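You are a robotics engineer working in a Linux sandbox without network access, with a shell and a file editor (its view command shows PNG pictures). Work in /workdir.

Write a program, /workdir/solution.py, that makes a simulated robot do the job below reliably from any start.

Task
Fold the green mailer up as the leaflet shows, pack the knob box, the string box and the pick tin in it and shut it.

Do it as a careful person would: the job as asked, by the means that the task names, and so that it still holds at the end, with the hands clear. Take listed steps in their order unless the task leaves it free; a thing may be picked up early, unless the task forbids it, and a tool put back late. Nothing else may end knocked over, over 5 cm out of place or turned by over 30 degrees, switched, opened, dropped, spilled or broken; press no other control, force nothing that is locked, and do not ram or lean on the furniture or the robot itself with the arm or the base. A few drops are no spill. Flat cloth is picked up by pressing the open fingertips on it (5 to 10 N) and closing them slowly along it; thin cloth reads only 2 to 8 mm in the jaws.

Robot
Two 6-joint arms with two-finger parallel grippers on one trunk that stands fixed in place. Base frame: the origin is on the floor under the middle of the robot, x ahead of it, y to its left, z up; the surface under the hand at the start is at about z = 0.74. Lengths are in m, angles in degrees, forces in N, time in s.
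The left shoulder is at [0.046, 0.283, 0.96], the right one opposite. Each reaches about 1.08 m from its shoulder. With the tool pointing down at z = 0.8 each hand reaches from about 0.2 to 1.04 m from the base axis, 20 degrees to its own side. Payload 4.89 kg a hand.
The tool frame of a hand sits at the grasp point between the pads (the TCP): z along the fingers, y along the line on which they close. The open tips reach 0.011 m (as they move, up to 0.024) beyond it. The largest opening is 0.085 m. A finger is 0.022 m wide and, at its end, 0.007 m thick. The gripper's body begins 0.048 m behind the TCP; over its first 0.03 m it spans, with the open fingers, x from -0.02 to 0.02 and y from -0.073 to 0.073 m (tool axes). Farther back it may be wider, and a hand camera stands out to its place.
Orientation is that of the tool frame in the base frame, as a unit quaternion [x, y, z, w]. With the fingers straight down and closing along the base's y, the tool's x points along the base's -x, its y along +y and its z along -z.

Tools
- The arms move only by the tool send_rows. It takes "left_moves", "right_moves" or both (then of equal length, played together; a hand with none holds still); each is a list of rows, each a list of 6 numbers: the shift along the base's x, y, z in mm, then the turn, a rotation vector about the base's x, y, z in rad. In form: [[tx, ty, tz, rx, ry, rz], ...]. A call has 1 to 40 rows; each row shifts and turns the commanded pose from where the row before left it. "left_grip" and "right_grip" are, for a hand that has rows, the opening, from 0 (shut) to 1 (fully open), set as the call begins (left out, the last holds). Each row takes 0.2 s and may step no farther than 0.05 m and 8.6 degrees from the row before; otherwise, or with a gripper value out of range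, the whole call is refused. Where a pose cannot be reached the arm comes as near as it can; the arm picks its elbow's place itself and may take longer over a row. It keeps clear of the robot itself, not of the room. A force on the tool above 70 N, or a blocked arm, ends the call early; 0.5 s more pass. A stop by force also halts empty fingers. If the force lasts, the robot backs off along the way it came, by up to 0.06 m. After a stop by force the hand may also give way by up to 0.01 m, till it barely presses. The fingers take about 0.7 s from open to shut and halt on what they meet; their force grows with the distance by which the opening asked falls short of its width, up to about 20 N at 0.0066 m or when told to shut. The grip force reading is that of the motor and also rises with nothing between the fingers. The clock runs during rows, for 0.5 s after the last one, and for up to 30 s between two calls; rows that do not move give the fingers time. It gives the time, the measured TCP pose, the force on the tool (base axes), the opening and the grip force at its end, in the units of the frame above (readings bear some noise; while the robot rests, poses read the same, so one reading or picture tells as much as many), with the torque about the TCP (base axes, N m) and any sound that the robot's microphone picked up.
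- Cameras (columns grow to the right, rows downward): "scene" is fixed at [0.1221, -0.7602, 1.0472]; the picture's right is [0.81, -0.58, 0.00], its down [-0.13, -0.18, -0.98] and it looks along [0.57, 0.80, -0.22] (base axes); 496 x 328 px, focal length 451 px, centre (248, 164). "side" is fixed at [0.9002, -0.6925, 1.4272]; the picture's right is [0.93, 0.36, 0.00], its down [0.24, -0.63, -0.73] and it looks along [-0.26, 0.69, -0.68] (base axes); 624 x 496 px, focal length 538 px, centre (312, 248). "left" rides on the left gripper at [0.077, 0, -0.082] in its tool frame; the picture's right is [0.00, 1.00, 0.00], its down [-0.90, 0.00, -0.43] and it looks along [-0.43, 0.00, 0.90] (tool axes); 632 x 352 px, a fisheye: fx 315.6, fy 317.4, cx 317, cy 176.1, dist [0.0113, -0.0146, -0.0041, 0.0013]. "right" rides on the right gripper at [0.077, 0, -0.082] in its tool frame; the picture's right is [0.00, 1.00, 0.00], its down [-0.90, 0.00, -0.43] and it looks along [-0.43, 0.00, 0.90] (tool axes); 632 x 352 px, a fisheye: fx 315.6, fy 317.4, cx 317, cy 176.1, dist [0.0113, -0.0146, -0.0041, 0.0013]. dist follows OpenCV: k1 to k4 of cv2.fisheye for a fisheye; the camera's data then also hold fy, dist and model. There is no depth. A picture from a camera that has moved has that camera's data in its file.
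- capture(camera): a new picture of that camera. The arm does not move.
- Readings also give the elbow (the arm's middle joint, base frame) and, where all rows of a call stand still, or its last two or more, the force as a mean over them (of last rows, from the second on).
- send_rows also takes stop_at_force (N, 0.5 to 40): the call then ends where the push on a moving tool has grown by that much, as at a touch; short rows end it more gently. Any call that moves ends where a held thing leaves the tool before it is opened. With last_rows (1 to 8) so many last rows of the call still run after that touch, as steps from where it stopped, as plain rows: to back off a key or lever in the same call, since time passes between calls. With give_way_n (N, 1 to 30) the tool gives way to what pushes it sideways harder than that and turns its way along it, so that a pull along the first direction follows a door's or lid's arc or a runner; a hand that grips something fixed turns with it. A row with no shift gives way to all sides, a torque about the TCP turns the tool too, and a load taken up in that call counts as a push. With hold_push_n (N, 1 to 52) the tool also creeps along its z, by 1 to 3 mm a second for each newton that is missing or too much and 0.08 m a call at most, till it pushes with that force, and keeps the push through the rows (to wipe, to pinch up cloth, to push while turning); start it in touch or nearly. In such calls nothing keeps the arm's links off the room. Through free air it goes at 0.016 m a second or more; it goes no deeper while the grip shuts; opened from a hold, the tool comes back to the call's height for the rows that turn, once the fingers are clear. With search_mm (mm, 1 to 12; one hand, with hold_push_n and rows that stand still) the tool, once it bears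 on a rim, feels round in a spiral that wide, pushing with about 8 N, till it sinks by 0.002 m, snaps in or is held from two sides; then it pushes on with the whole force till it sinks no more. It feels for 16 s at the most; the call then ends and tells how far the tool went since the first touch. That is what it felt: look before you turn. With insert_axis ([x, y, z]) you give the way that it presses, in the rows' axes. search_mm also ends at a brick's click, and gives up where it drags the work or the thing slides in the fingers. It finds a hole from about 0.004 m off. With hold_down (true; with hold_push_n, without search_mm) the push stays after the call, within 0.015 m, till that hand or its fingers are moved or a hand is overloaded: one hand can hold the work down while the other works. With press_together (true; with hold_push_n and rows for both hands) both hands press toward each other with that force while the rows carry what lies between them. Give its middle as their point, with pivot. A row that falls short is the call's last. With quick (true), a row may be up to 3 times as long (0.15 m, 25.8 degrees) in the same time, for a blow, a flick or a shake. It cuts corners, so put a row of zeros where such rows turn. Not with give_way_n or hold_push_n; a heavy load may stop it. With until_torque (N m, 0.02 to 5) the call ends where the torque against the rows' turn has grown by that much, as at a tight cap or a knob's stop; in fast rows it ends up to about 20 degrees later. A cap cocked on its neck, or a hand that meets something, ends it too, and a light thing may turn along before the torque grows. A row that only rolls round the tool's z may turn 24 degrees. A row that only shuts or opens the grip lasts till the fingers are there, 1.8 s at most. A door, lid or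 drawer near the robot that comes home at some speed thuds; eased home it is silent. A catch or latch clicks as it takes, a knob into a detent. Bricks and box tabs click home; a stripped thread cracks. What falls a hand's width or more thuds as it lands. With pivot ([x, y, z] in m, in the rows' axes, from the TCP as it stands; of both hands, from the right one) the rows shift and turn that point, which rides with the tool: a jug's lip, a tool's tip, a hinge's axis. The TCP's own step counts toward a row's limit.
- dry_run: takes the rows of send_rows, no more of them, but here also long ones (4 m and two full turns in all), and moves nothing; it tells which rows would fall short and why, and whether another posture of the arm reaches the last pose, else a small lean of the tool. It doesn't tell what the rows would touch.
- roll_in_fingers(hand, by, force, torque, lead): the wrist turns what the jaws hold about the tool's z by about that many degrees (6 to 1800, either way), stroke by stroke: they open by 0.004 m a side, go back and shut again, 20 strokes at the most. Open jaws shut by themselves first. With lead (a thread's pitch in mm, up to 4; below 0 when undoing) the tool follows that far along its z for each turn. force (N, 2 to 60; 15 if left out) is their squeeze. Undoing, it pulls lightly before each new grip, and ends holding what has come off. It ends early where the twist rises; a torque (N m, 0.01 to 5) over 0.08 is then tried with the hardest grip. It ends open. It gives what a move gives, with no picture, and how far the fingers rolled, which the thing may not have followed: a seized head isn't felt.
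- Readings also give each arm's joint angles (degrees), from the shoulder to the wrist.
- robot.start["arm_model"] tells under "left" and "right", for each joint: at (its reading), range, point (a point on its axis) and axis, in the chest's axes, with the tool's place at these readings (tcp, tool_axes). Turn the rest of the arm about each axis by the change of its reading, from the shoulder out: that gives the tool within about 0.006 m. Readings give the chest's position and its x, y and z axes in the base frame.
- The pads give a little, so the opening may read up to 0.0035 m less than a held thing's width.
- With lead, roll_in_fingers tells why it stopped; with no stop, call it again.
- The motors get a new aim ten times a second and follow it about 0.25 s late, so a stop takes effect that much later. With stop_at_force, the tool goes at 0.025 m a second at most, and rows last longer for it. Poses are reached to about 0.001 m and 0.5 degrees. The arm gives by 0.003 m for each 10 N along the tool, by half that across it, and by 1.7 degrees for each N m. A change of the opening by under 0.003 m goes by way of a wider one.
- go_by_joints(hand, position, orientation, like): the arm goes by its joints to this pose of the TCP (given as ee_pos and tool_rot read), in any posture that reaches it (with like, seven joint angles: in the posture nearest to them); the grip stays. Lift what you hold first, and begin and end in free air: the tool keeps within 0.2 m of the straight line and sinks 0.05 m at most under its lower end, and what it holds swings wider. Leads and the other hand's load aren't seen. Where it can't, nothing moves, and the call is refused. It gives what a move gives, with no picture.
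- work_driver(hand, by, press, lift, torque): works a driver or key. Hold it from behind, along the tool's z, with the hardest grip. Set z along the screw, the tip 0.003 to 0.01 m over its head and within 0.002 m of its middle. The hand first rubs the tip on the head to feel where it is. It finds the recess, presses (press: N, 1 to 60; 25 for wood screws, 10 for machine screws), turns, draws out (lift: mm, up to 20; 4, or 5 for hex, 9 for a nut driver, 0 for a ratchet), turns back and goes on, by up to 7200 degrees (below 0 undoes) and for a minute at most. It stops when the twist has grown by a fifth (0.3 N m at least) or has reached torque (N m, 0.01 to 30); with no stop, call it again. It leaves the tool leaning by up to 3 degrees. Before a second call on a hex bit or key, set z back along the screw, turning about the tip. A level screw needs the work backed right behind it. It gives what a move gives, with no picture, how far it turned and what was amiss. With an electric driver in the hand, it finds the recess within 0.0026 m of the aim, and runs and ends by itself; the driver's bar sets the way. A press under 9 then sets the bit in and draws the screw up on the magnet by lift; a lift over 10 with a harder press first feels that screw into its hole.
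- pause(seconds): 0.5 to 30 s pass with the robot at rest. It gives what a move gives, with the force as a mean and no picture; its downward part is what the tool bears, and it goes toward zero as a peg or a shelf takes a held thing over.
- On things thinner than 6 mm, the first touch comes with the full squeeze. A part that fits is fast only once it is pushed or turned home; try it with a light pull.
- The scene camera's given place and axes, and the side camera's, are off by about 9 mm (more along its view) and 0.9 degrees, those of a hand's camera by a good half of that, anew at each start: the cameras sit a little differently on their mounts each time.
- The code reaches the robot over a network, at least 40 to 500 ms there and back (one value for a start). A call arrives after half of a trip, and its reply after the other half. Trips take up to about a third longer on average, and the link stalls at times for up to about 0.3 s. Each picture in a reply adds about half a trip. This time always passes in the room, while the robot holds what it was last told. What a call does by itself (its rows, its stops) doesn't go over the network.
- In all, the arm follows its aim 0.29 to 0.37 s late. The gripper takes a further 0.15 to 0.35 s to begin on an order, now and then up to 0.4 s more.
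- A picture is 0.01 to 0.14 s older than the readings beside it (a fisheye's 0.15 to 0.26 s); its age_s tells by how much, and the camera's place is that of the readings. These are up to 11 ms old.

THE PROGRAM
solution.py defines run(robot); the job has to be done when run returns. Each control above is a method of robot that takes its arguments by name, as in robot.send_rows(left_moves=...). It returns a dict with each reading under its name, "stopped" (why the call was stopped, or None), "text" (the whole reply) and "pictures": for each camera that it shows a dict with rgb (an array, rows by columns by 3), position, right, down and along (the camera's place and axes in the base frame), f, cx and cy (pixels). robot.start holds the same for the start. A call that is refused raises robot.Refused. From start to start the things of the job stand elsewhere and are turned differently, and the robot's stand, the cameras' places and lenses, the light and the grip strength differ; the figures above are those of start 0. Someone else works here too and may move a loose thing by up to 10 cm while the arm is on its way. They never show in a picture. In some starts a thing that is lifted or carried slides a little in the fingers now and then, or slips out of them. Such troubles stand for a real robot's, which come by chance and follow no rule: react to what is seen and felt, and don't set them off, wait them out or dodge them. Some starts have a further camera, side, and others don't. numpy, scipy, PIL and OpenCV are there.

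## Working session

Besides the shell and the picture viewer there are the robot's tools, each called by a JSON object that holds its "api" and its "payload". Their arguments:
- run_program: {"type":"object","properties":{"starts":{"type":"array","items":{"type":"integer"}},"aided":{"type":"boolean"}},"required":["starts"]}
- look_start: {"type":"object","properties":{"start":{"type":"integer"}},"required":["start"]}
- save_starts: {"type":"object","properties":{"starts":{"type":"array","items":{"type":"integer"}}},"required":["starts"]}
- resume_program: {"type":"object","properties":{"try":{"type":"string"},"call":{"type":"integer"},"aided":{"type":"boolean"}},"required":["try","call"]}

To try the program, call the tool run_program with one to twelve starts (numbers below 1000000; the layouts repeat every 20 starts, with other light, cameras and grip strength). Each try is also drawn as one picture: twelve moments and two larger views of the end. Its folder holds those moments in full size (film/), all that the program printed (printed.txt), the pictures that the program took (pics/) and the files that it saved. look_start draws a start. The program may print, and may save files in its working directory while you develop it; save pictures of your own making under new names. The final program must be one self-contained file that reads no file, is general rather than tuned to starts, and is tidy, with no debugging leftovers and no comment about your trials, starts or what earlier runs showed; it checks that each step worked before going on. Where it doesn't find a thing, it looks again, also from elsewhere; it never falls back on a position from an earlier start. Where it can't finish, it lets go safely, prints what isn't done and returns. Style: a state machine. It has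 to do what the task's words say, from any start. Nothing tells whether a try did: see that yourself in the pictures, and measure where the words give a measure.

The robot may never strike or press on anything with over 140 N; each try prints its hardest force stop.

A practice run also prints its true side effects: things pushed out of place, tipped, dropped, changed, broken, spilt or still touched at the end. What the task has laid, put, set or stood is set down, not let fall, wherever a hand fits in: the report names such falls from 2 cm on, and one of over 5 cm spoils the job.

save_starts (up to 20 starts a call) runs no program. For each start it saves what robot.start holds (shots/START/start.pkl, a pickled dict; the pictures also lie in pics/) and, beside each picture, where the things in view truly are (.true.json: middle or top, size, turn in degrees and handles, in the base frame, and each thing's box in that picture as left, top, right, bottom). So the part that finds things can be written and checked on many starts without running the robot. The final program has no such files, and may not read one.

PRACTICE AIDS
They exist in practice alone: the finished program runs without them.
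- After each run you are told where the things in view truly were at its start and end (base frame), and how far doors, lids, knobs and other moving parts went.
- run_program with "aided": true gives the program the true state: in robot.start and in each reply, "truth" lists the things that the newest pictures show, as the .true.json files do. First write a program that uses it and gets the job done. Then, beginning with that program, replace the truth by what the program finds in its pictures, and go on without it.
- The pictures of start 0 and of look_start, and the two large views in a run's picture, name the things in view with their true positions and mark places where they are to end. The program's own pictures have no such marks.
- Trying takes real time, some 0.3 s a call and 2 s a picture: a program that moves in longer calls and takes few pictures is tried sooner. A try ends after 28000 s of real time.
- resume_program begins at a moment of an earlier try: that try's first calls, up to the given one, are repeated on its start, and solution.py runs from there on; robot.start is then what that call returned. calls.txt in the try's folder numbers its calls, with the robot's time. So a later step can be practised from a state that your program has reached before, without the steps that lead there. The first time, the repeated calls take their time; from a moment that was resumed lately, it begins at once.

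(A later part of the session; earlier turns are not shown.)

```bash
cd /workdir/work; cat src/p7_states.py
```

```text
class Job(Workplace):
    """The states of the job. Each looks first, does what is missing and checks the result."""

    attempt = 0

    # ------------------------------------------------------------ getting ready

    def survey(self):
        arms, wider = self.arms, 40 * self.attempt
        arms.move({hand: [(*arms.tip(hand)[:2], 380)] for hand in HANDS}, step=40, rest=0, grip=85)
        views = self.views_from(*({"left": ((x + wider, 120 + wider, z), stance(lean, left)),
                                   "right": ((x + wider, y, z), stance(lean, right))}
                                  for x, y, z, lean, left, right in (
                                      (420, -280, 400, (18, 0), FORWARD, FORWARD),
                                      (550, -330, 370, (0, 5), (0, 1), (0, -1)),
                                      (580, -220, 370, (0, 0), FORWARD, FORWARD))))
        plan = self.find_blank(views, self.mounts.values())
        self.items = {item: plan.find_item(item) for item in ITEMS}
        for item in ITEMS:
            require(self.items[item] is not None, f"the {item.name} is not to be seen")
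        self.layout = Layout(plan, self.mailer.pose, self.items)
        self.route = self.layout.route(self.mailer.pose, self.layout.work_pose(self.items), self.items)

    def find_blank(self, views, mounts=()):
        plan = Plan(views)
        self.mailer = Mailer(plan.find_blank()[0])
        self.mailer.fit(views, mounts=mounts)
        require(self.mailer.fit(views, mounts=mounts) > 0.6, "the flat mailer is not to be seen")
        return plan

    def clear_space(self):
        layout, goal = self.layout, self.route[-1]
        needed = np.vstack([layout.swept(self.route), placed(NEEDS_ROOM, goal)])
        self.arms.go("right", ((480, -430, 300), stance(camera=FORWARD)), step=40, rest=0)
        for item in ITEMS:
            gap = layout.distance_to([footprint(item, self.items[item])])
            if layout.in_the_way(gap, needed, self.mailer.pose) or layout.least(gap, placed(NEEDS_ROOM, goal)) < 9:
                pose = layout.parking_pose(item, self.items, needed, goal)
                height = self.pick(item, 0, self.grip_margin())
                rotation = stance(camera=-heading(pose[2]))
                self.carry(item, ((*pose[:2], height + 38), rotation), (*pose[:2], height + 14))
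                self.set_down(item, pose[:2], height, rotation)
                self.items[item] = pose
                self.arms.go("left", (*pose[:2], 90))
                require(fit_item(item, [self.capture("left")], pose[:2]) is not None,
                        f"the {item.name} is not where it was put")

    def grip_margin(self):
        return (8, 8, 4)[self.attempt % 3]

    def place_blank(self):
        """Slide and turn the blank to its work pose, stroke by stroke, under two fingertips."""
        via, goal = placed(PIVOT, self.route[1]), self.route[-1]
        left_to_turn = goal[2] - self.route[0][2]
        for _ in range(7):
            pose = self.look_at_blank()
            left_to_turn += wrap(goal[2] - pose[2] - left_to_turn)
            pose[2] = goal[2] - left_to_turn
            if abs(left_to_turn) < 3 and np.linalg.norm(pose[:2] - goal[:2]) < 9:
                return
            quarter = 90 * np.sign(left_to_turn) * max(0, np.ceil((abs(left_to_turn) - 56) / 90))
            if quarter:
                yaw = goal[2] - quarter + 46 * np.sign(quarter)
                stations = [pose, pose_about(via, pose[2]), pose_about(via, yaw)]
            elif abs(left_to_turn) > 15:
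                stations = [pose, pose_about(via, pose[2]), pose_about(via, goal[2]), goal]
            else:
                stations = [pose, goal]
            spots = np.array([(-140, 0), (140, 0)] if quarter % 180 == 0 else [(0, -80), (0, 180)])
            order = np.argsort(-placed(spots, (0, 0, goal[2] - quarter))[:, 1])
            self.slide_blank(dict(zip(HANDS, spots[order])), stations)
            left_to_turn = goal[2] - stations[-1][2]
            self.route[0] = stations[-1]
        raise StepFailed("the mailer does not follow the fingers")

    def look_at_blank(self):
        x, y = placed(PIVOT, self.mailer.pose)
        self.find_blank(self.views_from({
            hand: ((min(x, 640), y - 170 * side, 230), stance((8, -12 * side), FORWARD))
            for hand, side in SIDE_OF.items()}))
        return self.mailer.pose.copy()

    def slide_blank(self, spots, stations):
        arms = self.arms
        rotations = {hand: stance((-4, -16 * side), FORWARD) for hand, side in SIDE_OF.items()}

        def over(pose, heights):
            return {hand: [((*placed(spots[hand], pose), z), rotations[hand]) for z in heights]
                    for hand in HANDS}

        for heights in ((70, 18), (2,)):
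            for hand in HANDS:
                arms.use_tip(hand)
                arms.resync(hand)
            arms.move(over(stations[0], heights), grip=0)
        there = self.mailer.fit([self.capture(hand) for hand in HANDS]) > 0.4
        if there and np.linalg.norm(self.mailer.pose[:2] - stations[0][:2]) < 15:
            for start, end in zip(stations, stations[1:]):
                require(arms.press({hand: (ANY, ANY, 17) for hand in HANDS}, stride=4, tolerance=5),
                        "the fingers do not bear on the mailer")
                arms.move({hand: [(*placed(spots[hand], pose), arms.aim(hand)[0][2])
                                  for pose in between(start, end)[1:]] for hand in HANDS})
            self.mailer.pose = stations[-1].copy()
        arms.move({hand: [arms.aim(hand)[0] + (0, 0, 40)] for hand in HANDS}, rest=0)

    def calibrate(self):
        """Refine both cameras' mounts and the blank's pose from close views all round it."""
        self.in_place = True
        places = [lambda s: ((150 * s, 20, 200), stance((0, 14))),
                  lambda s: ((170 * s, 70, 190), stance((0, 0), (s, 0.5))), standby]
        views = self.views_from(*({hand: place(side) for hand, side in SIDE_OF.items()} for place in places))
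        self.find_blank(views, self.mounts.values())

    # ------------------------------------------------------------ long walls

    def lift_edge(self, side, panel, edge, length, push, angle):
        """Get a flat flap off the table: push on its cut edge and draw that up along its arc."""
        hand, arms, rotation = HAND_ON[side], self.arms, stance()
        inward = -np.array([*SHAPE.panels[SHAPE.index[panel]].outward, 0.0])
        spot = np.array([*edge, 0]) - inward * (tip_extent(rotation, inward) + 4)
        arms.use_tip(hand)
        arms.hop(hand, spot + (0, 0, 10), rotation, 70, grip=0)
        arms.settle(hand, spot + (0, 0, 0.3), rotation)
        arms.press({hand: (ANY, ANY, 3)}, tolerance=1.5)
        arms.press({hand: np.where(inward, -push * inward, (ANY, ANY, 2))}, 2.5, 1.7, rounds=10)
        start = arms.aim(hand)[0]
        arc = [start + inward * length * (1 - cos) + (0, 0, 0.6 + length * sin)
               for cos, sin in heading(np.linspace(0, angle, 13)[1:])]
        arms.go(hand, *arc, rest=3)
        arms.go(hand, (*(start - 8 * inward)[:2], arc[-1][2]), step=8)

    def crease(self, hand, outward):
        """Press a long wall that is folded inward down till its crease is set."""
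        arms = self.arms
        corners = arms.aim(hand)[1].apply([(x, y, 0) for x in (-11, 11) for y in (-7, 7)])
        for _ in range(9):
            tip, force = arms.tip(hand), arms.force(hand)
            _, y, z = (tip + corners).T
            angle = np.degrees(np.arctan2(z - 3.1, y * outward - 51.6)).max()
            if angle > 160 or force[2] > 34:
                return
            slide = 0.2 * (force[1] - 0.25 * outward * force[2]) - outward * np.clip(tip[1] * outward - 6.6, 0, 2.5)
            arms.shift(hand, (0.2 * force[0], slide, -np.clip(0.7 * (161 - angle), 2.5, 6)), step=3, rest=3)

    def fold_front(self):
        arms, folds, rotation = self.arms, self.mailer.folds, stance((15, 0))
        self.inspect(RIGHT, {"front": (0, 104)})
        self.hold(LEFT, floor_hold(0, 32, (-25, 5), 8))
        if folds["front"] < 14:
            self.inspect(RIGHT)
            self.lift_edge(RIGHT, "front", (28, -112.2), 60.5, 18, 50)
            self.inspect(RIGHT, {"front": (0, 50)})
            require(folds["front"] >= 14, "the front wall did not come off the table")
        self.hold(LEFT, floor_hold(0, 32, (-25, 5), 3))

        def wall(angles, radius):
            return [on_flap((60, -51.6, 1.5), (0, -1, 0), (0, 0, 1), a, radius, rotation) for a in angles]

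        under = min(20, self.mailer.point("front", 0, -112)[2] - 4)
        arms.go("right", ((150, -138, 70), rotation), (60, -138, 50), (60, -135, under))
        arms.go("right", (60, -115, under), (60, -100, 32), (60, -85, 42),
                *wall(np.linspace(80, 137, 9), 50), step=8, rest=3)
        self.crease("right", -1)
        arms.go("right", *wall(np.linspace(140, 75, 8), 46), (60, -110, 60), (170, -100, 90), rest=0)
        folds.update({"front": 90, ("front ear", RIGHT): -38, ("front ear", LEFT): -38})
        self.inspect(RIGHT, {"front": (10, 104)})
        require(folds["front"] > 82, "the front wall does not stand")

    def bend_tuck(self):
        """Give the tuck flap its bend; it is then also the handle by which the lid is raised."""
        arms, folds = self.arms, self.mailer.folds
        self.hold(LEFT, floor_hold(-25, 140, (-25, -5), -8))
        self.inspect(RIGHT, {"tuck": (0, 70)})
        if folds["tuck"] < 14:
            arms.go("right", (180, 267, 90), rest=0)
            self.lift_edge(RIGHT, "tuck", (0, 267), 54.5, 17, 50)
            arms.go("right", (180, 267, 90), rest=0)
            self.inspect(RIGHT, {"tuck": (0, 50)})
            require(folds["tuck"] >= 14, "the tuck flap did not come off the table")
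        self.hold(LEFT, floor_hold(-25, 140, (-25, -5), -2))
        under = min(17, self.mailer.point("tuck", 0, 267)[2] - 4)
        arms.go("right", ((180, 280, 90), stance()), (0, 286, 45), rest=0)
        arms.go("right", (0, 284, under), (0, 270, under), (0, 256, 29), (0, 242, 37),
                on_flap((0, 212.3, 1.5), (0, 1, 0), (0, 0, 1), 92, 38, stance()), step=6, rest=3)
        arms.go("right", (0, 240, 38), (0, 255, 38), (0, 275, 38), (180, 267, 90), rest=0)
        self.inspect(RIGHT, {"tuck": (0, 70)})
        require(folds["tuck"] > 36, "the tuck flap did not take its bend")

    def raise_back(self):
        arms, folds = self.arms, self.mailer.folds

        def hook(angles):
            return [(0, 62.6, 1.5) + Rotation.from_euler("x", a, degrees=True).apply([0, 168, 36])
                    for a in angles]

        self.hold(LEFT, floor_hold(-15, -8, (-25, -12), -2))
        self.inspect(RIGHT, {"back": (0, 50)})
        if folds["back"] < 24:
            arms.go("right", ((180, 280, 90), stance()), (0, 280, 38), rest=0)
            arms.go("right", *hook(np.linspace(folds["back"], 80, 17)), step=8, rest=3)
            arms.go("right", *hook(np.linspace(75, 38, 8)))
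            arms.shift("right", (0, 45, 15), step=8, rest=0)
            arms.go("right", (200, 220, 150), (210, 30, 140), rest=0)
            self.inspect(RIGHT, {"back": (0, 50)})
        require(folds["back"] >= 24, "the back wall did not come off the table")

    def fold_back(self):
        arms, folds = self.arms, self.mailer.folds
        first, last = stance((10, 10)), stance((10, 24))

        def wall(angle, radius=138, rotation=first):
            return on_flap((20, 51.6, 1.5), (0, 1, 0), (0, 0, 1), angle, radius, rotation)

        self.hold(LEFT, flap_hold(LEFT))
        self.inspect(RIGHT, {"back": (14, 100)})
        corner = [(20, *((60.6, -20.5) + 161 * heading(a))) for a in np.linspace(22, 80, 9)]
        arms.go("right", (210, 30, 140), ((200, 235, 140), first), (20, 235, 120), *corner,
                *map(wall, np.linspace(88, 143, 9)), rest=3)
        arms.go("right", *[wall(143 - 6 * t, 138 - 88 * t, blend(first, last, 1.5 * t))
                           for t in np.linspace(0, 1, 12)], rest=3)
        self.crease("right", 1)
        arms.go("right", *[wall(137, 138 - 88 * t, blend(first, last, 1.5 * t)) for t in np.linspace(1, 0, 8)],
                *map(wall, np.linspace(130, 80, 8)), (20, 95, 235), (200, 60, 235), rest=0)
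        folds.update({"back": 88, "lid": 0, ("back ear", RIGHT): -30, ("back ear", LEFT): -30})
        self.inspect(RIGHT, {"back": (14, 104), "front": (60, 104)})
        require(folds["back"] > 77, "the back wall does not stand")

    # ------------------------------------------------------------ ears and side walls

    def fold_ears(self, side):
        hand, arms, folds = HAND_ON[side], self.arms, self.mailer.folds

        def back_ear(angle):
            rotation = stance((45 * side, np.interp(angle, [0, 90], [5, -20])))
            return on_flap((95 * side, 51.6, 14), (side, 0, 0), (0, -1, 0), angle, 33, rotation)

        def front_ear(angle):
            rotation = stance(heading(angle)[::-1] * [25 * side, -8])
            return on_flap((95 * side, -51.6, 12), (side, 0, 0), (0, 1, 0), angle, 33, rotation)

        self.inspect(side)
        self.hold(-side, flap_hold(-side))
        for name, ear, approach in (
            ("back ear", back_ear, [((200 * side, 115, 60), back_ear(-60)[1]), (120 * side, 115, 20)]),
            ("front ear", front_ear, [((170 * side, -110, 70), stance()),
                                      ((110 * side, -115, 30), front_ear(-60)[1])]),
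        ):
            panel = (name, side)
            self.inspect(side, {panel: (-60, 120)})
            for bend in (170, 175, 180):
                if folds[panel] > 87:
                    break
                arms.go(hand, *approach, *map(ear, np.linspace(-60, bend, 22)), rest=3)
                arms.go(hand, *map(ear, np.linspace(bend, 60, 8)), (170 * side, -15, 50), rest=0)
                self.inspect(side, {panel: (-60, 120)})
            require(82 < folds[panel] < 108, f"a {name} does not stay folded in")

    def square_walls(self, side):
        """Stand both long walls upright, so that the side wall fits between them."""
        hand, arms, mailer = HAND_ON[side], self.arms, self.mailer
        for extra in (0, 2, 4, None):
            self.inspect(side, {"back": (70, 100), "front": (70, 100)})
            wing = mailer.point("lid", 0, 175)[1]
            if (mailer.folds["front"] > 87.5 and 50 < wing < 57) or extra is None:
                break
            if mailer.folds["front"] <= 87.5:
                arms.go(hand, ((170 * side, -90, 70), stance((25 * side, -10))), (76 * side, -90, 50),
                        (76 * side, -70, 50))
                arms.go(hand, (76 * side, -60.5 + extra, 50), step=2, touch=2.5)
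                arms.go(hand, (76 * side, -90, 50), (190 * side, -90, 80), rest=0)
            if not 50 < wing < 57:
                start, end = (100, 65.5 - extra) if wing > 54 else (20, 40.5 + extra)
                arms.go(hand, ((200 * side, start, 125), stance((55 * side, 0))), (120 * side, start, 125),
                        (120 * side, (start + end) / 2, 125))
                arms.settle(hand, (120 * side, end, 125), stance((55 * side, 0)), step=3, rest=3)
                arms.go(hand, (120 * side, (start + end) / 2, 125), (200 * side, (start + end) / 2, 125), rest=0)
        require(min(mailer.folds["front"], mailer.folds["back"]) > 85, "the long walls do not stay upright")

    def fold_side(self, side):
        hand, arms, folds = HAND_ON[side], self.arms, self.mailer.folds
        outer, top, inner = ((name, side) for name in ("outer", "top", "inner"))

        def leaning(angle):
            return Rotation.from_euler("y", angle * side, degrees=True) * stance((0, -10))

        def about_hinge(angle, radius):
            x, z = (98.3, 1.5) + radius * heading(angle)
            return (x * side, -8, z), leaning(55)

        self.inspect(side)
        self.hold(-side, inside_hold(-side))
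        self.square_walls(side)
        if self.mailer.point(inner, 226 * side, 0)[2] < 16:
            self.lift_edge(side, inner, (225.6 * side, -25), 60, 10, 55)
            self.inspect(side, {inner: (0, 50)})
            require(folds[inner] > 14, "the side wall did not come off the table")
        arms.go(hand, ((250 * side, -8, 40), leaning(55)), (240 * side, -8, 10),
                *[about_hinge(a, np.interp(a, [4, 10, 25, 80], [119, 113, 108, 100]))
                  for a in np.linspace(4, 90, 16)], rest=0)
        arms.go(hand, *map(about_hinge, (70, 45, 25, 12, 14), (105, 115, 115, 95, 58)),
                *[about_hinge(a, 52) for a in np.linspace(18, 78, 10)], (115 * side, -8, 42), rest=0)
        outer_finger = np.sign(leaning(0).apply([0, 1, 0])[0]) * side
        arms.use_tip(hand, 40, 20 * outer_finger)
        arms.go(hand, (130 * side, -8, 28), rest=5, grip=40)
        arms.go(hand, (122 * side, -8, 48), (103 * side, -8, 52), ((101.5 * side, -8, 45), leaning(25)),
                ((101 * side, -8, 22), leaning(0)), step=4, turn=4, rest=3)
        for opening in (28, 18, 0):
            arms.use_tip(hand, max(opening, 9), max(opening, 9.6) / 2 * outer_finger)
            arms.go(hand, (100 * side, -8, 20), step=2, rest=4, grip=opening)
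        arms.set_grip(hand, 22)
        self.press_tab_home(side)
        folds.update({outer: 90, top: 88, inner: 92})
        self.inspect(side, {outer: (30, 96)})
        require(folds[outer] > 84, "the side wall did not lock")

    def press_tab_home(self, side):
        hand, arms = HAND_ON[side], self.arms
        arms.use_tip(hand)
        arms.go(hand, (95 * side, -8, 80), (130 * side, -30, 85), rest=0)
        arms.go(hand, ((130 * side, -30, 85), stance((0, -10), (side, 0))), (93 * side, -15, 80),
                (93 * side, -15, 72), grip=0)
        arms.resync(hand)
        for height in (66, 64, 62, 60):
            arms.go(hand, (93 * side, -15, height), step=2, rest=3)
            if arms.force(hand)[2] > 9:
                break
        arms.go(hand, (93 * side, -15, 80), (160 * side, -35, 100), rest=0)

    # ------------------------------------------------------------ packing

    @staticmethod
    def way_in(x):
        """Past the front wall and under the tuck flap, down into the mailer."""
        steep = stance((0, -30))
        return [((x, -30, 92), steep), ((x, -4, 80), steep), ((x, -2, 50), steep), ((x, 1, 34), stance((0, -22)))]

    def look_inside(self, item):
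        """The item's pose in the mailer, or None if it is not seen there."""
        self.arms.use_tip("left")
        self.arms.go("left", ((self.arms.tip("left")[0], -40, 150), stance((0, -15))),
                     ((0, -22, 150), stance()), grip=0)
        pose = Plan([self.capture("left")]).find_item(item)
        self.arms.go("left", ((0, -35, 140), stance((0, -28))), rest=0)
        if pose is not None:
            self.items[item] = pose
            if np.all(abs(self.item_pose(item)[:2]) < (90, 50)):
                return self.item_pose(item)
        return None

    def pack(self, item, end):
        """Set the item down in the mailer and slide it to that end (0: leave it in the middle)."""
        arms = self.arms
        self.inspect(RIGHT)
        arms.go("right", ((270, -60, 140), stance((15, -12))), rest=0)
        pose = self.look_inside(item) if self.attempt else None
        if pose is None:
            x = 20 * end if end else self.middle_of_gap()
            height = self.pick(item, 22, self.grip_margin())
            point, rotation = arms.aim("left")
            self.carry(item, *self.detour(point, rotation, point[2])[::-1],
                       ((-260, -30, point[2]), stance((0, -22))), (-170, -30, point[2]))
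            self.capture("left")
            self.carry(item, ((-150, -30, 92), stance((0, -30))), *self.way_in(x))
            self.set_down(item, (x, 1), height + CARD, stance((0, -22)))
            arms.go("left", *self.way_in(x)[::-1], rest=0)
            pose = self.look_inside(item)
            require(pose is not None, f"the {item.name} is not in the mailer")
        for _ in range(2):
            span = footprint(item, pose)[:, 0] * end
            if not end or span.max() > 74:
                break
            start, stop = end * (span.min() - 17), end * (78 - np.ptp(span) - 7)
            arms.go("left", *self.way_in(start), (start, 4, 12))
            arms.settle("left", (stop, 4, 12), stance((0, -22)), step=6)
            arms.go("left", (stop - 5 * end, 4, 12), *self.way_in(stop - 5 * end)[::-1], rest=0)
            pose = self.look_inside(item)
            require(pose is not None, f"the {item.name} is not in the mailer")
        arms.go("left", (-170, -40, 130), rest=0)

    def middle_of_gap(self):
        right, left = (footprint(item, self.item_pose(item))[:, 0] for item in (STRING_BOX, PICK_TIN))
        return (right.min() + left.max()) / 2

    # ------------------------------------------------------------ closing

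    def fold_wing(self, side):
        hand, arms, folds, panel = HAND_ON[side], self.arms, self.mailer.folds, ("wing", side)

        def wing(angle):
            rotation = stance((55 * side, np.interp(angle, [0, 90], [5, -25])))
            return on_flap((87.1 * side, 51.6, 112), (side, 0, 0), (0, -1, 0), angle, 38, rotation)

        self.inspect(side)
        self.hold(-side, pinch_hold(-side))
        self.inspect(side, {panel: (-20, 120)})
        for bend in (180, 186, 192):
            if folds[panel] > 88:
                break
            arms.go(hand, ((200 * side, -30, 130), stance((30 * side, 0))), ((200 * side, 95, 125), wing(-25)[1]),
                    (125 * side, 95, 115), *map(wing, np.linspace(-25, bend, 22)), rest=3)
            arms.go(hand, *map(wing, np.linspace(bend, 70, 8)), (170 * side, 0, 120), rest=0)
            self.inspect(side, {panel: (-20, 120)})
        require(85 < folds[panel] < 110, "a wing of the lid does not stay folded in")

    def shut(self):
        """Take the tuck flap between the open fingers, lead it in behind the front wall and press."""
        arms, folds, gap = self.arms, self.mailer.folds, 34

        def leaning(angle):
            return stance((0, -angle), (1, 0))

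        def on_lid(angle, radius):
            return np.array([0, *((50.5, 62.4) + radius * heading(90 + angle))])

        def on_tuck(lid, tuck, lean):
            return on_flap(on_lid(lid, 99.8), (0, 0, 1), (0, -1, 0), lid + tuck, 31, leaning(lean), 7)

        self.inspect(RIGHT)
        self.hold(LEFT, rim_hold(LEFT))
        self.inspect(RIGHT)
        far_finger = np.sign(leaning(0).apply([0, 1, 0])[1])
        arms.use_tip("right", gap, -far_finger * (gap / 2 + 3.5))
        arms.go("right", ((190, 0, 240), leaning(0)), (0, 50, 240), on_tuck(-5, 22, 0), on_tuck(0, 47, 0), grip=gap)
        arms.resync("right")
        arms.go("right", *map(on_tuck, (4, 8, 20, 35, 48, 58, 66), (70, 90, 95, 104, 120, 121, 121),
                              (0, 5, 5, 10, 18, 28, 35)), step=3.5, rest=3)
        arms.use_tip("right", gap, far_finger * gap / 2)
        arms.go("right", (on_lid(69, 72), leaning(15)), (on_lid(73, 84), leaning(0)), on_lid(85, 84), step=3, turn=4)
        arms.resync("right")
        for height in (64, 61, 59.5):
            arms.go("right", (0, -33, height), step=2, rest=3)
            if arms.force("right")[2] > 5:
                break
        arms.go("right", (0, -33, 80), (0, -33, 110), (130, -33, 125), step=15, rest=0)
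        self.stand_by(LEFT)
        folds.update({"lid": 90, "tuck": 90})
        self.inspect(RIGHT, {"lid": (0, 94)})
        require(folds["lid"] > 85, "the lid does not stay shut")


State = namedtuple("State", "goal action tries")
STATES = (
    State("find the mailer and the parts", Job.survey, 3),
    State("make room for the work", Job.clear_space, 6),
    State("turn the mailer to the robot", Job.place_blank, 3),
    State("measure the mailer's place", Job.calibrate, 2),
    State("fold up the front wall", Job.fold_front, 4),
    State("bend the tuck flap", Job.bend_tuck, 4),
    State("raise the back wall", Job.raise_back, 3),
    State("fold up the back wall", Job.fold_back, 3),
    State("fold in the right ears", lambda job: job.fold_ears(RIGHT), 3),
    State("fold in the left ears", lambda job: job.fold_ears(LEFT), 3),
    State("lock the right side wall", lambda job: job.fold_side(RIGHT), 4),
    State("lock the left side wall", lambda job: job.fold_side(LEFT), 4),
    State("pack the string box", lambda job: job.pack(STRING_BOX, RIGHT), 6),
    State("pack the pick tin", lambda job: job.pack(PICK_TIN, LEFT), 6),
    State("pack the knob box", lambda job: job.pack(KNOB_BOX, 0), 6),
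    State("fold in the right wing", lambda job: job.fold_wing(RIGHT), 3),
    State("fold in the left wing", lambda job: job.fold_wing(LEFT), 3),
    State("shut the lid", Job.shut, 3),
)


def work_through(job, index=0):
    """Run the states in turn, each again where it fails; gives the states that are not done."""
    while index < len(STATES) and job.attempt < STATES[index].tries:
        try:
            STATES[index].action(job)
            index, job.attempt = index + 1, 0
        except StepFailed as failure:
            print(f"Could not {STATES[index].goal}: {failure}.")
            job.attempt += 1
            try:
                job.back_off()
            except StepFailed as trouble:
                print(f"Could not take the hands away: {trouble}.")
    return STATES[index:]


def run(robot):
    undone = work_through(Job(robot))
    if undone:
        print("Not done: " + ", ".join(state.goal for state in undone) + ".")
    else:
        print("The mailer is folded, packed and shut.")
```

```bash
cd /workdir/work; cat src/p2_vision.py src/p3_table.py src/p4_layout.py; cat mk.py dbg.py
```

```text
# ---------------------------------------------------------------- pictures

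def sample(image, pixels):
    """Image values at an array of (column, row) places; zero outside the image."""
    flat = np.ascontiguousarray(pixels, np.float32).reshape(len(pixels), -1, 2)
    values = cv2.remap(image, flat, None, cv2.INTER_LINEAR)
    return values.reshape(pixels.shape[:-1] + image.shape[2:])


def disc(size):
    return cv2.getStructuringElement(cv2.MORPH_ELLIPSE, (size, size))


class View:
    """One picture of a hand camera. `mount` corrects the camera's stated place and axes."""

    def __init__(self, picture, hand, mount):
        self.hand, self.mount = hand, mount
        self.place = np.array(picture["position"]) * 1000 - TABLE_TOP
        self.axes = np.array([picture["right"], picture["down"], picture["along"]], float)
        self.focal = np.array([picture["f"], picture["fy"]])
        self.centre = np.array([picture["cx"], picture["cy"]])
        self.lens = np.r_[picture["dist"][::-1], 1]
        self.rgb = cv2.GaussianBlur(np.asarray(picture["rgb"], np.float32), (0, 0), 0.6)
        r, g, b = cv2.split(self.rgb)
        other = np.maximum(r, b)
        self.green = np.clip(((g - other) / (g + other + 16) - 0.03) / 0.07, 0, 1)
        warm = (r > g) & (g > 1.2 * b) & (r > 90) & (r < 250)
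        self.wood = np.median(self.rgb[warm], 0) if warm.any() else np.array([220, 180, 120.0])
        self.card = g - np.float32(self.wood[1] / self.wood[0]) * r
        dark = ((np.maximum(g, other) < 75) & (self.green < 0.3)).astype(np.uint8)
        self.robot = cv2.dilate(cv2.morphologyEx(dark, cv2.MORPH_OPEN, disc(11)), disc(9))
        self.clear = np.pad(1 - self.robot[4:-4, 4:-4], 4).astype(np.float32)

    def tint(self):
        """Log ratios of red and of blue to green, less those of the table's wood."""
        level = np.log((self.rgb + 10) / np.float32(self.wood + 10))
        return level[..., 0] - level[..., 1], level[..., 2] - level[..., 1]

    def eye(self):
        return self.place + self.mount[:3] @ self.axes

    def project(self, points):
        axes = cv2.Rodrigues(np.radians(self.mount[3:]))[0] @ self.axes
        q = (points - self.eye()) @ axes.T
        angle = np.arctan2(np.hypot(q[..., 0], q[..., 1]), q[..., 2])
        radius = angle * np.polyval(self.lens, np.minimum(angle, 1.4) ** 2)
        return self.centre + self.focal * unit(q[..., :2]) * radius[..., None]

    def mailer_edges(self, frames, without=()):
        """Visible edge points: panels, places in them, pixels and outward pixel directions."""
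        owner, local, aside, along = SHAPE.edges(frames, self.eye())
        points = on_panels(frames, owner, local)
        pixels = self.project(points)
        normals = unit(self.project(points + along) - pixels)[:, ::-1] * [1, -1]
        normals *= np.sign(np.sum(normals * (self.project(points + aside) - pixels), 1))[:, None]
        keep = (sample(self.clear, pixels) > 0.99) & ~np.isin(owner, without)
        return owner[keep], local[keep], pixels[keep], normals[keep]

    def green_ends(self, pixels, normals, span):
        """How far along each normal the green ends, and whether it does so within the span."""
        steps = np.arange(-span - 2, span + 2.1, 0.5)
        line = pixels[:, None] + normals[:, None] * steps[:, None]
        card, green, clear = (sample(image, line) for image in (self.card, self.green, self.clear))
        steps = steps[4:-4]
        drop = np.maximum(card[:, 2:-6] - card[:, 6:-2], 0)
        valid = (green[:, :-8] > 0.6) & (green[:, 8:] < 0.5) & (clear[:, 8:] > 0.99)
        merit = drop * valid * np.exp(-(steps / span) ** 2)
        weight = drop ** 2 * (abs(steps - steps[merit.argmax(1), None]) <= 1.5) + 1e-9
        return (weight * steps).sum(1) / weight.sum(1), merit.max(1) > 1.5


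def on_panels(frames, owner, local):
    return frames[1][owner] + np.einsum("nij,nj->ni", frames[0][owner], local)


# ---------------------------------------------------------------- seeing the mailer

class Mailer:
    """Where the mailer is believed to be and how far each crease is folded."""

    def __init__(self, pose):
        self.pose = np.array(pose, float)
        self.folds = {}

    def frames(self):
        return SHAPE.frames(self.pose, self.folds)

    def fit(self, views, folds=(), mounts=(), without=()):
        """Move the belief onto the edges in the views; gives the share of edges that were found.

        `folds` names the creases, and `mounts` the camera corrections, that are adjusted too.
        """
        def read():
            return np.concatenate([self.pose, [self.folds.get(n, 0.0) for n in folds], *mounts])

        def write(values):
            self.pose = values[:3].copy()
            self.folds.update(zip(folds, values[3:]))
            for k, mount in enumerate(mounts):
                mount[:] = values[3 + len(folds) + 6 * k:][:6]

        def misses(values, matches):
            write(values)
            frames = self.frames()
            return np.concatenate([np.sum((v.project(on_panels(frames, o, p)) - seen) * n, 1)
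                                   for v, o, p, seen, n in matches])

        prior = values = read()
        spread = np.array([15, 15, 8] + [3] * len(folds) + [2, 2, 2, 0.3, 0.3, 0.3] * len(mounts))
        for span in (12, 7, 4, 2.5, 2.5):
            frames, matches, expected = self.frames(), [], 0
            for view in views:
                owner, local, pixels, normals = view.mailer_edges(frames, without)
                if len(owner):
                    shift, ok = view.green_ends(pixels, normals, span)
                    seen = pixels + normals * shift[:, None]
                    matches.append((view, owner[ok], local[ok], seen[ok], normals[ok]))
                    expected += len(owner)
            if sum(len(m[1]) for m in matches) < 25:
                write(prior)
                return 0.0
            miss = misses(values, matches)
            slopes = np.array([(misses(values + d, matches) - miss) / 0.02
                               for d in 0.02 * np.eye(len(values))]).T
            step = np.zeros(len(values))
            for scale in np.geomspace(span, max(span / 8, 0.5), 6):
                weighted = slopes.T / (1 + ((miss + slopes @ step) / scale) ** 2)
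                step = -np.linalg.solve(weighted @ slopes + np.diag(spread ** -2.0),
                                        weighted @ miss + (values - prior) / spread ** 2)
            values = values + step
            miss = misses(values, matches)
        return np.sum(abs(miss) < 1.5) / expected

    def measure(self, views, name, low, high):
        """Find a crease's angle by trying all in a range; tells whether its panels were seen."""
        before, borne, results = self.folds.get(name, 0.0), SHAPE.borne_by([name]), []
        others = [i for i in SHAPE.index.values() if i not in borne]
        for angle in np.arange(low, high + 1, 1.0 if len(borne) > 3 else 2.0):
            self.folds[name] = angle
            frames, found, count = self.frames(), 0.0, 0
            for view in views:
                _, _, pixels, normals = view.mailer_edges(frames, others)
                if len(pixels):
                    shift, ok = view.green_ends(pixels, normals, 3)
                    found += np.sum(ok * np.exp(-(shift / 3) ** 2))
                    count += len(pixels)
            results.append((found - 0.25 * count, angle))
        score, angle = max(results)
        self.folds[name] = angle if score > 2 else before
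        return score > 2

    def search(self, view, without=()):
        """Look for the mailer, folded as it is believed to be, all round its believed place."""
        frames = self.frames()
        owner, local, aside, _ = SHAPE.edges(frames, view.eye())
        keep = np.flatnonzero(~np.isin(owner, without))
        keep = keep[::1 + len(keep) // 90]
        probes = on_panels(frames, owner, local)[keep] + aside[keep] * np.array([-6, 6])[:, None, None]
        shifts, results = lattice(-120, 120, -120, 120), []
        for turn in range(-36, 37, 4):
            pose = self.pose + [0, 0, turn]
            moved = np.repeat(probes[None], len(shifts), 0)
            moved[..., :2] = placed(unplaced(probes[..., :2], self.pose), pose) + shifts[:, None, None]
            green = sample(view.green, view.project(moved))
            score = np.sum(green[:, 0] * (1.3 - green[:, 1]), 1)
            results.append((score.max(), *(pose + [*shifts[score.argmax()], 0])))
        self.pose = np.array(max(results)[1:])

    def point(self, name, x, y):
        """Where a point of the flat blank on that panel now is, in mailer coordinates."""
        axes, origins = SHAPE.frames((0, 0, 0), self.folds)
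        return origins[SHAPE.index[name]] + axes[SHAPE.index[name]] @ [x, y, 0]


# ---------------------------------------------------------------- seeing the table

class Plan:
    """A top view of the table, put together from several views."""

    CELL, CORNER, SIZE = 4.0, np.array([80.0, -720.0]), (280, 340)

    def __init__(self, views):
        self.views = views
        self.grid = self.CORNER + self.CELL * np.dstack(np.meshgrid(*map(np.arange, self.SIZE)))

    def layers(self, images, height=0.0):
        """Each view's image laid on the plane at that height, and where that view is clear."""
        points = np.dstack([self.grid, np.full(self.grid.shape[:2], height)])
        pixels = [view.project(points) for view in self.views]
        return (np.array([sample(np.float32(image), p) for image, p in zip(images, pixels)]),
                np.array([sample(view.clear, p) > 0.99 for view, p in zip(self.views, pixels)]))

    def share(self, masks, height=0.0):
        values, clear = self.layers(masks, height)
        return np.float32((values * clear).sum(0) / np.maximum(clear.sum(0), 1))

    def at(self, image, points):
        return sample(image, (points - self.CORNER) / self.CELL)

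    def find_blank(self):
        """Pose of the flat blank and how well its outline covers the green there (0 to 1)."""
        green = 2 * self.share([view.green for view in self.views], CARD) - 1
        reach = int(SHAPE.REACH / self.CELL)
        offsets = self.CELL * np.dstack(np.meshgrid(*[np.arange(-reach, reach + 1)] * 2))
        results = []
        for yaw in range(-180, 180, 3):
            inside = SHAPE.panel_at(unplaced(offsets, (0, 0, yaw))) != 255
            match = cv2.filter2D(green, -1, np.float32(inside / inside.sum()))
            _, best, _, (column, row) = cv2.minMaxLoc(match)
            results.append((best, *self.grid[row, column], yaw))
        best = max(results)
        return np.array(best[1:]), best[0]

    def rise(self):
        """Slope toward brighter wood, as far as most views agree on it."""
        warmth, clear = self.layers([np.log(np.maximum(2 * v.rgb[..., 0] - v.rgb[..., 2], 30))
                                     for v in self.views])
        hidden = ~ndimage.binary_erosion(clear, np.ones((1, 5, 5)))
        return np.dstack([np.ma.median(np.ma.array(ndimage.gaussian_filter(
            warmth, (0, 1, 1), order), mask=hidden), 0).filled(0) for order in ((0, 0, 1), (0, 1, 0))])

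    def find_corner(self, pose):
        """Pose of the table's near right corner (x away from the robot, y to its left)."""
        rise = np.float32(self.rise())
        steps = np.arange(-800, 600, self.CELL)
        offsets = np.dstack(np.meshgrid(steps, steps))
        results = []
        for yaw in range(-80, 81):
            frame = np.array([*pose[:2], yaw])
            inward = np.clip(self.at(rise, placed(offsets, frame))
                             @ heading([yaw, yaw + 90]).T, -0.06, 0.06)
            score = sum(ndimage.uniform_filter1d(inward[..., k], 151, k, origin=-75) for k in (0, 1))
            least = unplaced(placed(SHAPE.points, pose), frame).min(0)
            _, best, _, (column, row) = cv2.minMaxLoc(score * np.all(offsets < least + 40, -1))
            results.append((best, *placed(offsets[row, column], frame), yaw))
        return np.array(max(results)[1:])

    def bare_wood(self):
        masks = []
        for view in self.views:
            red, blue = view.tint()
            palest = np.where(view.rgb[..., 0] > 245, 0.42, 0.24)
            masks.append((abs(red) < 0.22) & (blue - red < palest) & (blue > -0.3)
                         & (view.rgb[..., 0] > 0.45 * view.wood[0]))
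        wood = self.layers(masks)[0].sum(0)
        pictured = self.layers([np.ones_like(mask) for mask in masks])[0].sum(0)
        return (wood > 0.3 * pictured) & (np.linalg.norm(self.rise(), axis=-1) < 0.05)

    def find_item(self, item):
        """Pose of the item where most of its colour shows, or None."""
        colour = self.share([item.colour(*view.tint()) for view in self.views], item.height * 0.8)
        spot = ndimage.gaussian_filter(colour, 4) - 1.5 * ndimage.gaussian_filter(colour, 12)
        for _ in range(3):
            _, best, _, (column, row) = cv2.minMaxLoc(spot)
            pose = fit_item(item, self.views, self.grid[row, column]) if best > 0.04 else None
            if pose is not None:
                return pose
            cv2.circle(spot, (column, row), 10, 0, -1)
        return None


Item = namedtuple("Item", "name length width height colour")
STRING_BOX = Item("string box", 78, 46, 18, lambda red, blue: (blue > 0.55) & (red < -0.25))
PICK_TIN = Item("pick tin", 60, 40, 17, lambda red, blue: (blue < -0.22) & (abs(red + 0.05) < 0.17))
KNOB_BOX = Item("knob box", 74, 44, 22, lambda red, blue: (red > 0.2) & (blue > 0.05))
ITEMS = (STRING_BOX, PICK_TIN, KNOB_BOX)


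def lattice(x0, x1, y0, y1, step=8):
    return np.array([(x, y) for x in np.linspace(x0, x1, 2 + int((x1 - x0) / step))
                     for y in np.linspace(y0, y1, 2 + int((y1 - y0) / step))])


def footprint(item, pose, margin=0):
    x, y = item.length / 2 + margin, item.width / 2 + margin
    return placed(lattice(-x, x, -y, y), pose)


def fit_item(item, views, near, floor=0.0):
    """Pose of an item lying flat near a place, from its outline in the views; None if it isn't."""
    sides = np.repeat([(1, 0), (-1, 0), (0, 1), (0, -1)], 7, 0)
    size = np.array([item.length, item.width]) / 2
    rim = (sides + sides[:, ::-1] * np.tile(np.linspace(-0.75, 0.75, 7), 4)[:, None]) * size
    corner = np.asarray(near) - 90
    patch = np.dstack([*np.meshgrid(*(corner[:, None] + np.arange(181))),
                       np.full((181, 181), floor + item.height)])
    seen = []
    for view in views:
        pixels = view.project(patch)
        clear = sample(view.clear, pixels)
        if clear[60:120, 60:120].mean() > 0.6:
            colour = sample(np.float32(item.colour(*view.tint())), pixels)
            seen.append((view.eye(), np.dstack([np.log(sample(view.rgb, pixels) + 20), colour, clear])))

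    def scores(shifts, yaw):
        total = weight = 1e-6
        outward = placed(sides, (0, 0, yaw))
        top = placed(rim, (*near, yaw)) + shifts[:, None]
        for eye, image in seen:
            facing = np.sum((eye[:2] - top) * outward, -1, keepdims=True) > 0
            edge = top + facing * (eye[:2] - top) * item.height / (eye[2] - floor) - corner
            inner, outer = sample(image, edge - 2 * outward), sample(image, edge + 2 * outward)
            contrast = np.tanh(np.linalg.norm((inner - outer)[..., :3], axis=-1) / 0.5)
            beyond = sample(image, edge + 4 * outward)[..., 3]
            total = total + np.sum(contrast * (1 - 0.7 * beyond) * outer[..., 4], 1)
            weight = weight + np.sum(0.75 * outer[..., 4] + 0.25, 1)
        return total / weight

    if not seen:
        return None
    best = (0, 0, 0, 0)
    for span, step, turns in ((20, 2.5, range(0, 180, 6)), (2.5, 0.8, range(-5, 6))):
        shifts, results = lattice(-span, span, -span, span, step) + best[1:3], []
        for yaw in best[3] + np.array(turns):
            score = scores(shifts, yaw)
            results.append((score.max(), *shifts[score.argmax()], yaw))
        best = max(results)
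    pose = np.array([*(near + np.array(best[1:3])), best[3]])
    coloured = max(sample(image, footprint(item, pose, -2) - corner)[:, 3].mean() for _, image in seen)
    DEBUG.append((round(float(best[0]), 2), round(float(coloured), 2)))
    return pose if best[0] > 0.35 and best[0] + coloured / 2 > 0.75 else None


# ---------------------------------------------------------------- planning the work place

PIVOT = np.array([0.0, 35.0])
NEEDS_TABLE = np.array([(x, y) for s in (1, -1)
                        for x, y in ((250 * s, -45), (250 * s, 10), (230 * s, 50), (145 * s, -115),
                                     (45 * s, -145), (145 * s, 190), (85 * s, 295))])
NEEDS_ROOM = np.vstack([lattice(-365, 365, -65, 25), lattice(-300, 300, -60, 60),
                        lattice(-245, 245, -135, 135), lattice(-160, 160, -150, 290),
                        lattice(-90, 90, 290, 345)])
BEST_WORK_POSE = np.array([495.0, -150.0, -86.0])


def pose_about(pivot, yaw):
    return np.array([*(pivot - placed(PIVOT, (0, 0, yaw))), yaw])


def between(start, end):
    """Poses of the blank on its way from one pose to another."""
    a, b = placed(PIVOT, start), placed(PIVOT, end)
    count = 2 + int(max(np.linalg.norm(b - a) / 15, abs(end[2] - start[2]) / 5))
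    return [pose_about(a + (b - a) * t, start[2] + (end[2] - start[2]) * t)
            for t in np.linspace(0, 1, count)]


class Layout:
    """The table's edges and the things on it that have to stay where they are."""

    def __init__(self, plan, blank, items):
        self.plan, self.corner = Plan([]), plan.find_corner(blank)
        ours = self.distance_to([placed(lattice(-230, 230, -115, 270, 4)[
            SHAPE.panel_at(lattice(-230, 230, -115, 270, 4)) != 255], blank)]) < 16
        ours |= self.distance_to([footprint(item, pose) for item, pose in items.items()]) < 22
        taken = ~plan.bare_wood() & ~ours & (self.inset(plan.grid) > 16)
        labels, _ = ndimage.label(taken)
        taken &= np.bincount(labels.ravel())[labels] > 8
        self.room = self.distance_to([plan.grid[taken]])
        self.headroom = self.distance_to([plan.grid[ndimage.binary_opening(taken, disc(21))]])

    def distance_to(self, point_sets):
        marks = np.ones(self.plan.grid.shape[:2], np.uint8)
        for points in point_sets:
            cells = np.rint((points - Plan.CORNER) / Plan.CELL).astype(int)
            cells = cells[np.all((cells >= 0) & (cells < Plan.SIZE), 1)]
            marks[cells[:, 1], cells[:, 0]] = 0
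        return np.float32(Plan.CELL) * np.minimum(cv2.distanceTransform(marks, cv2.DIST_L2, 5), 250)

    def inset(self, points):
        return unplaced(points, self.corner).min(-1)

    def least(self, distances, points):
        return 1000 - self.plan.at(1000 - distances, points).max()

    def in_the_way(self, gap, points, blank):
        """Whether the points come close to a thing, and closer than the blank already lies."""
        return self.least(gap, points) < min(9, self.least(gap, placed(SHAPE.points, blank)) - 1)

    def work_pose(self, items):
        """A pose for the blank with its lid away from the robot and room for both hands."""
        gaps = [self.distance_to([footprint(item, pose)]) for item, pose in items.items()]
        poses = np.array([(*shift, turn) for shift in lattice(-90, 180, -180, 200, 10)
                          for turn in range(-40, 41, 4)]) + BEST_WORK_POSE
        costs = np.linalg.norm((poses - BEST_WORK_POSE) * [1, 0.4, 7], axis=1)
        best = (np.inf, None)
        for cost, pose in zip(np.sort(costs), poses[np.argsort(costs)]):
            if cost >= best[0]:
                break
            if self.inset(placed(NEEDS_TABLE, pose)).min() < 10:
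                continue
            zone = placed(NEEDS_ROOM, pose)
            if self.least(self.room, zone) > 15:
                cost += 45 * sum(self.least(gap, zone) < 12 for gap in gaps)
                best = min(best, (cost, tuple(pose)))
        if best[1] is None:
            raise StepFailed("no room to fold the mailer was found")
        return np.array(best[1])

    def route(self, start, goal, items):
        """Poses by which the blank slides to a free place, turns there and slides to the goal."""
        gaps = [self.distance_to([footprint(item, pose)]) for item, pose in items.items()]
        turn = wrap(goal[2] - start[2])
        ends, results = [placed(PIVOT, start), placed(PIVOT, goal)], []
        for via in np.vstack([ends, ends[1] + lattice(-90, 90, -120, 60, 20)]):
            for by in (turn, turn - 360 * np.sign(turn))[:1 + int(abs(turn) > 140)]:
                stations = [pose_about(place, goal[2] - left)
                            for place, left in ((ends[0], by), (via, by), (via, 0), (ends[1], 0))]
                swept = self.swept(stations)
                cost = (sum(np.linalg.norm(via - end) for end in ends) + 2 * abs(by)
                        + 40 * max(0, -10 - self.inset(swept).min())
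                        + 200 * max(0, 20 - self.least(self.room, swept))
                        + 400 * sum(self.in_the_way(gap, swept, start) for gap in gaps))
                results.append((cost, stations))
        return min(results, key=lambda result: result[0])[1]

    @staticmethod
    def swept(stations):
        return np.vstack([placed(SHAPE.points[SHAPE.cut], pose)
                          for a, b in zip(stations, stations[1:]) for pose in between(a, b)])

    def parking_pose(self, item, items, keep_free, work_pose):
        """The nearest pose for the item to the left of the work that has room for the fingers."""
        others = [footprint(other, pose) for other, pose in items.items() if other != item]
        room = np.minimum(self.room, self.distance_to(others))
        unused = self.distance_to([keep_free])
        places = placed(lattice(-520, -200, -220, 360, 12), work_pose)
        for place in sorted(places, key=lambda p: np.linalg.norm(p - items[item][:2])):
            pose = np.array([*place, work_pose[2] + 90])
            area = footprint(item, pose)
            if (place[0] > 400 and self.inset(area).min() > 40 and self.least(room, area) > 28
                    and self.least(unused, area) > 20 and self.least(self.headroom, area) > 50):
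                return pose
        raise StepFailed(f"no free place for the {item.name} was found")
import sys,glob,zlib,base64,ast,argparse
p=argparse.ArgumentParser(); p.add_argument('--final',action='store_true'); p.add_argument('--resume',nargs=2); p.add_argument('--until',type=int,default=99); p.add_argument('--fails',type=int,default=99); p.add_argument('--extra'); a=p.parse_args()
s=''.join(open(f).read() for f in sorted(glob.glob('/workdir/work/src/p*.py')))
if a.final: s=''.join(l for l in s.splitlines(True) if 'DEBUG' not in l)
else:
    r=None
    if a.resume: r=(int(a.resume[1]),base64.b64encode(zlib.compress(open(glob.glob(f'/workdir/runs/{a.resume[0]}/**/state_{a.resume[1]}.pkl',recursive=True)[0],'rb').read())).decode())
    s+=open('/workdir/work/dbg.py').read()+f'RESUME={r!r}\nUNTIL={a.until}\nFAILS={a.fails}\n'+(open(a.extra).read() if a.extra else '')
ast.parse(s); open('/workdir/solution.py','w').write(s)


# ======== development wrapper
import pickle,zlib,base64,time,re,traceback,sys
np.set_printoptions(precision=1,suppress=True,linewidth=250)
_L=open('log.txt','w'); _T={}; _N=[0,0.]
def log(*a): print(*a,file=_L,flush=True)
_NM={'front wall':'front','back wall':'back','lid':'lid','tuck flap':'tuck'}
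for _w,_s in (('left',-1),('right',1)):
    for _a,_b in (('lid wing','wing'),('front ear','front ear'),('back ear','back ear'),('outer wall','outer'),('wall top','top'),('inner wall','inner')): _NM[_w+' '+_a]=(_b,_s)
def _sh(k): return {'front':'F','back':'B','lid':'LID','tuck':'TF'}[k] if isinstance(k,str) else 'lr'[k[1]>0]+''.join(w[0] for w in k[0].split()).upper()
def _who(): return '/'.join([f.name+(str(f.lineno) if i==0 else '') for i,f in enumerate([f for f in traceback.extract_stack() if 'solution' in f.filename and f.name not in ('run','work_through','<lambda>','act','send','move','go','send_rows','_who','capture','_insp','shift')])])
class _R:
    def __init__(s,r): s.r=r; s.Refused=r.Refused; s.start=r.start; s.job=None; s.old={}
    def send_rows(s,**k):
        r=s.r.send_rows(**k); _N[0]+=1; _N[1]=r['clock']; a=s.job.arms; a.reading=r
        ex=[l for l in r['text'].split('\n') if not l.startswith(('left','right','chest','clock'))]
        log(_N[0],_who(),*[f"{h[0].upper()}{a.tip(h)} F{a.force(h)} w{a.opening(h):.1f}" if h+'_moves' in k else (f"({h[0]}F{a.force(h)})" if h in s.job.holds else '') for h in HANDS],*[e[:150] for e in ex])
        return r
    def capture(s,camera):
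        r=s.r.capture(camera=camera); _N[0]+=1; ch=[]
        for t in r.get('truth',[]):
            n=t['name']
            if n[13:] in _NM:
                k=_NM[n[13:]]; _T[k]=t['now']
                if abs(t['now']-s.old.get(k,0))>1: s.old[k]=t['now']; ch.append(f"{_sh(k)}={t['now']}")
            elif n in ('green mailer','knob box','string box','pick tin'):
                _T[n]=np.r_[np.array(t['centre'])*1000,t['yaw'],t['tilt']]
                if abs(_T[n]-s.old.get(n,0)).max()>1.5: s.old[n]=_T[n]; ch.append(f"{n}{np.r_[unplaced(_T[n][:2],s.job.frame()),_T[n][2],wrap(t['yaw']-s.job.frame()[2]),t['tilt']]}")
        log(_N[0],'PIC',camera,*ch); return r
_fit=Mailer.fit; _S=[]
def _f(s,*a,**k): r=_fit(s,*a,**k); _S.append(round(float(r),2)); return r
Mailer.fit=_f; _oi=Workplace.inspect
def _insp(s,side,ranges=None,*a,**k):
    _S.clear()
    try: return _oi(s,side,ranges,*a,**k)
    finally:
        m=s.mailer; t=_T.get('green mailer')
        log('  SEE',_N[0],HAND_ON[side][0],_S,m.pose if t is None else np.r_[unplaced(t[:2],m.pose),wrap(t[3]-m.pose[2])],*[f"{_sh(k)}={v:.0f}"+(f"({_T[k]:.0f})" if k in _T and abs(_T[k]-v)>1.5 else '') for k,v in m.folds.items() if k in (ranges or {}) or (abs(_T[k]-v)>2.5 if k in _T else k in ('front','back'))])
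Workplace.inspect=_insp
class _D(list):
    def append(s,x): log('   item score',x)
DEBUG=_D()
def _dump(job,i):
    d={k:v for k,v in job.__dict__.items() if k not in ('robot','arms','mailer','layout','items','holds')}
    pickle.dump(dict(i=i,d=d,sent=job.arms.sent,offset=job.arms.offset,reading={k:v for k,v in job.arms.reading.items() if k not in('pictures','truth','arm_model')},mailer=job.mailer and job.mailer.__dict__,
        layout=job.layout and (job.layout.corner,np.uint8(np.minimum(job.layout.room,250)),np.uint8(np.minimum(job.layout.headroom,250))),items={k.name:v for k,v in job.items.items()},holds={k:tuple(v) for k,v in job.holds.items()}),open(f'state_{_N[0]}.pkl','wb'))
def run(robot):
    global STATES
    R=_R(robot); i0=0
    if RESUME:
        S=pickle.loads(zlib.decompress(base64.b64decode(RESUME[1]))); _N[0]=RESUME[0]; R.start=S['reading']
    job=R.job=Job(R)
    if RESUME:
        i0=S['i']; job.__dict__.update(S['d']); job.arms.sent=S['sent']; job.arms.offset=S['offset']; job.mailer=Mailer([0,0,0]); job.mailer.__dict__.update(S['mailer'])
        job.layout=L=Layout.__new__(Layout); L.plan=Plan([]); L.corner=S['layout'][0]; L.room,L.headroom=map(np.float32,S['layout'][1:])
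        job.items={k:S['items'][k.name] for k in ITEMS}; job.holds={k:Hold(*v) for k,v in S['holds'].items()}
    class Stop(Exception): pass
    fails=[0]
    def wrapped(i,st):
        def act(job):
            _dump(job,i); log('==',_N[0],f'{_N[1]:.0f}s',st.goal,job.attempt)
            if i>=UNTIL or fails[0]>=FAILS: raise Stop
            try: return st.action(job)
            except StepFailed as e:
                log('!! FAIL',e); fails[0]+=not any(w in str(e) for w in('missed','left the fingers')); raise
        return st._replace(action=act)
    STATES=tuple(wrapped(i,s) for i,s in enumerate(STATES))
    try: print('undone',[s.goal for s in work_through(job,i0)][:1])
    except Stop: print('stop')
```

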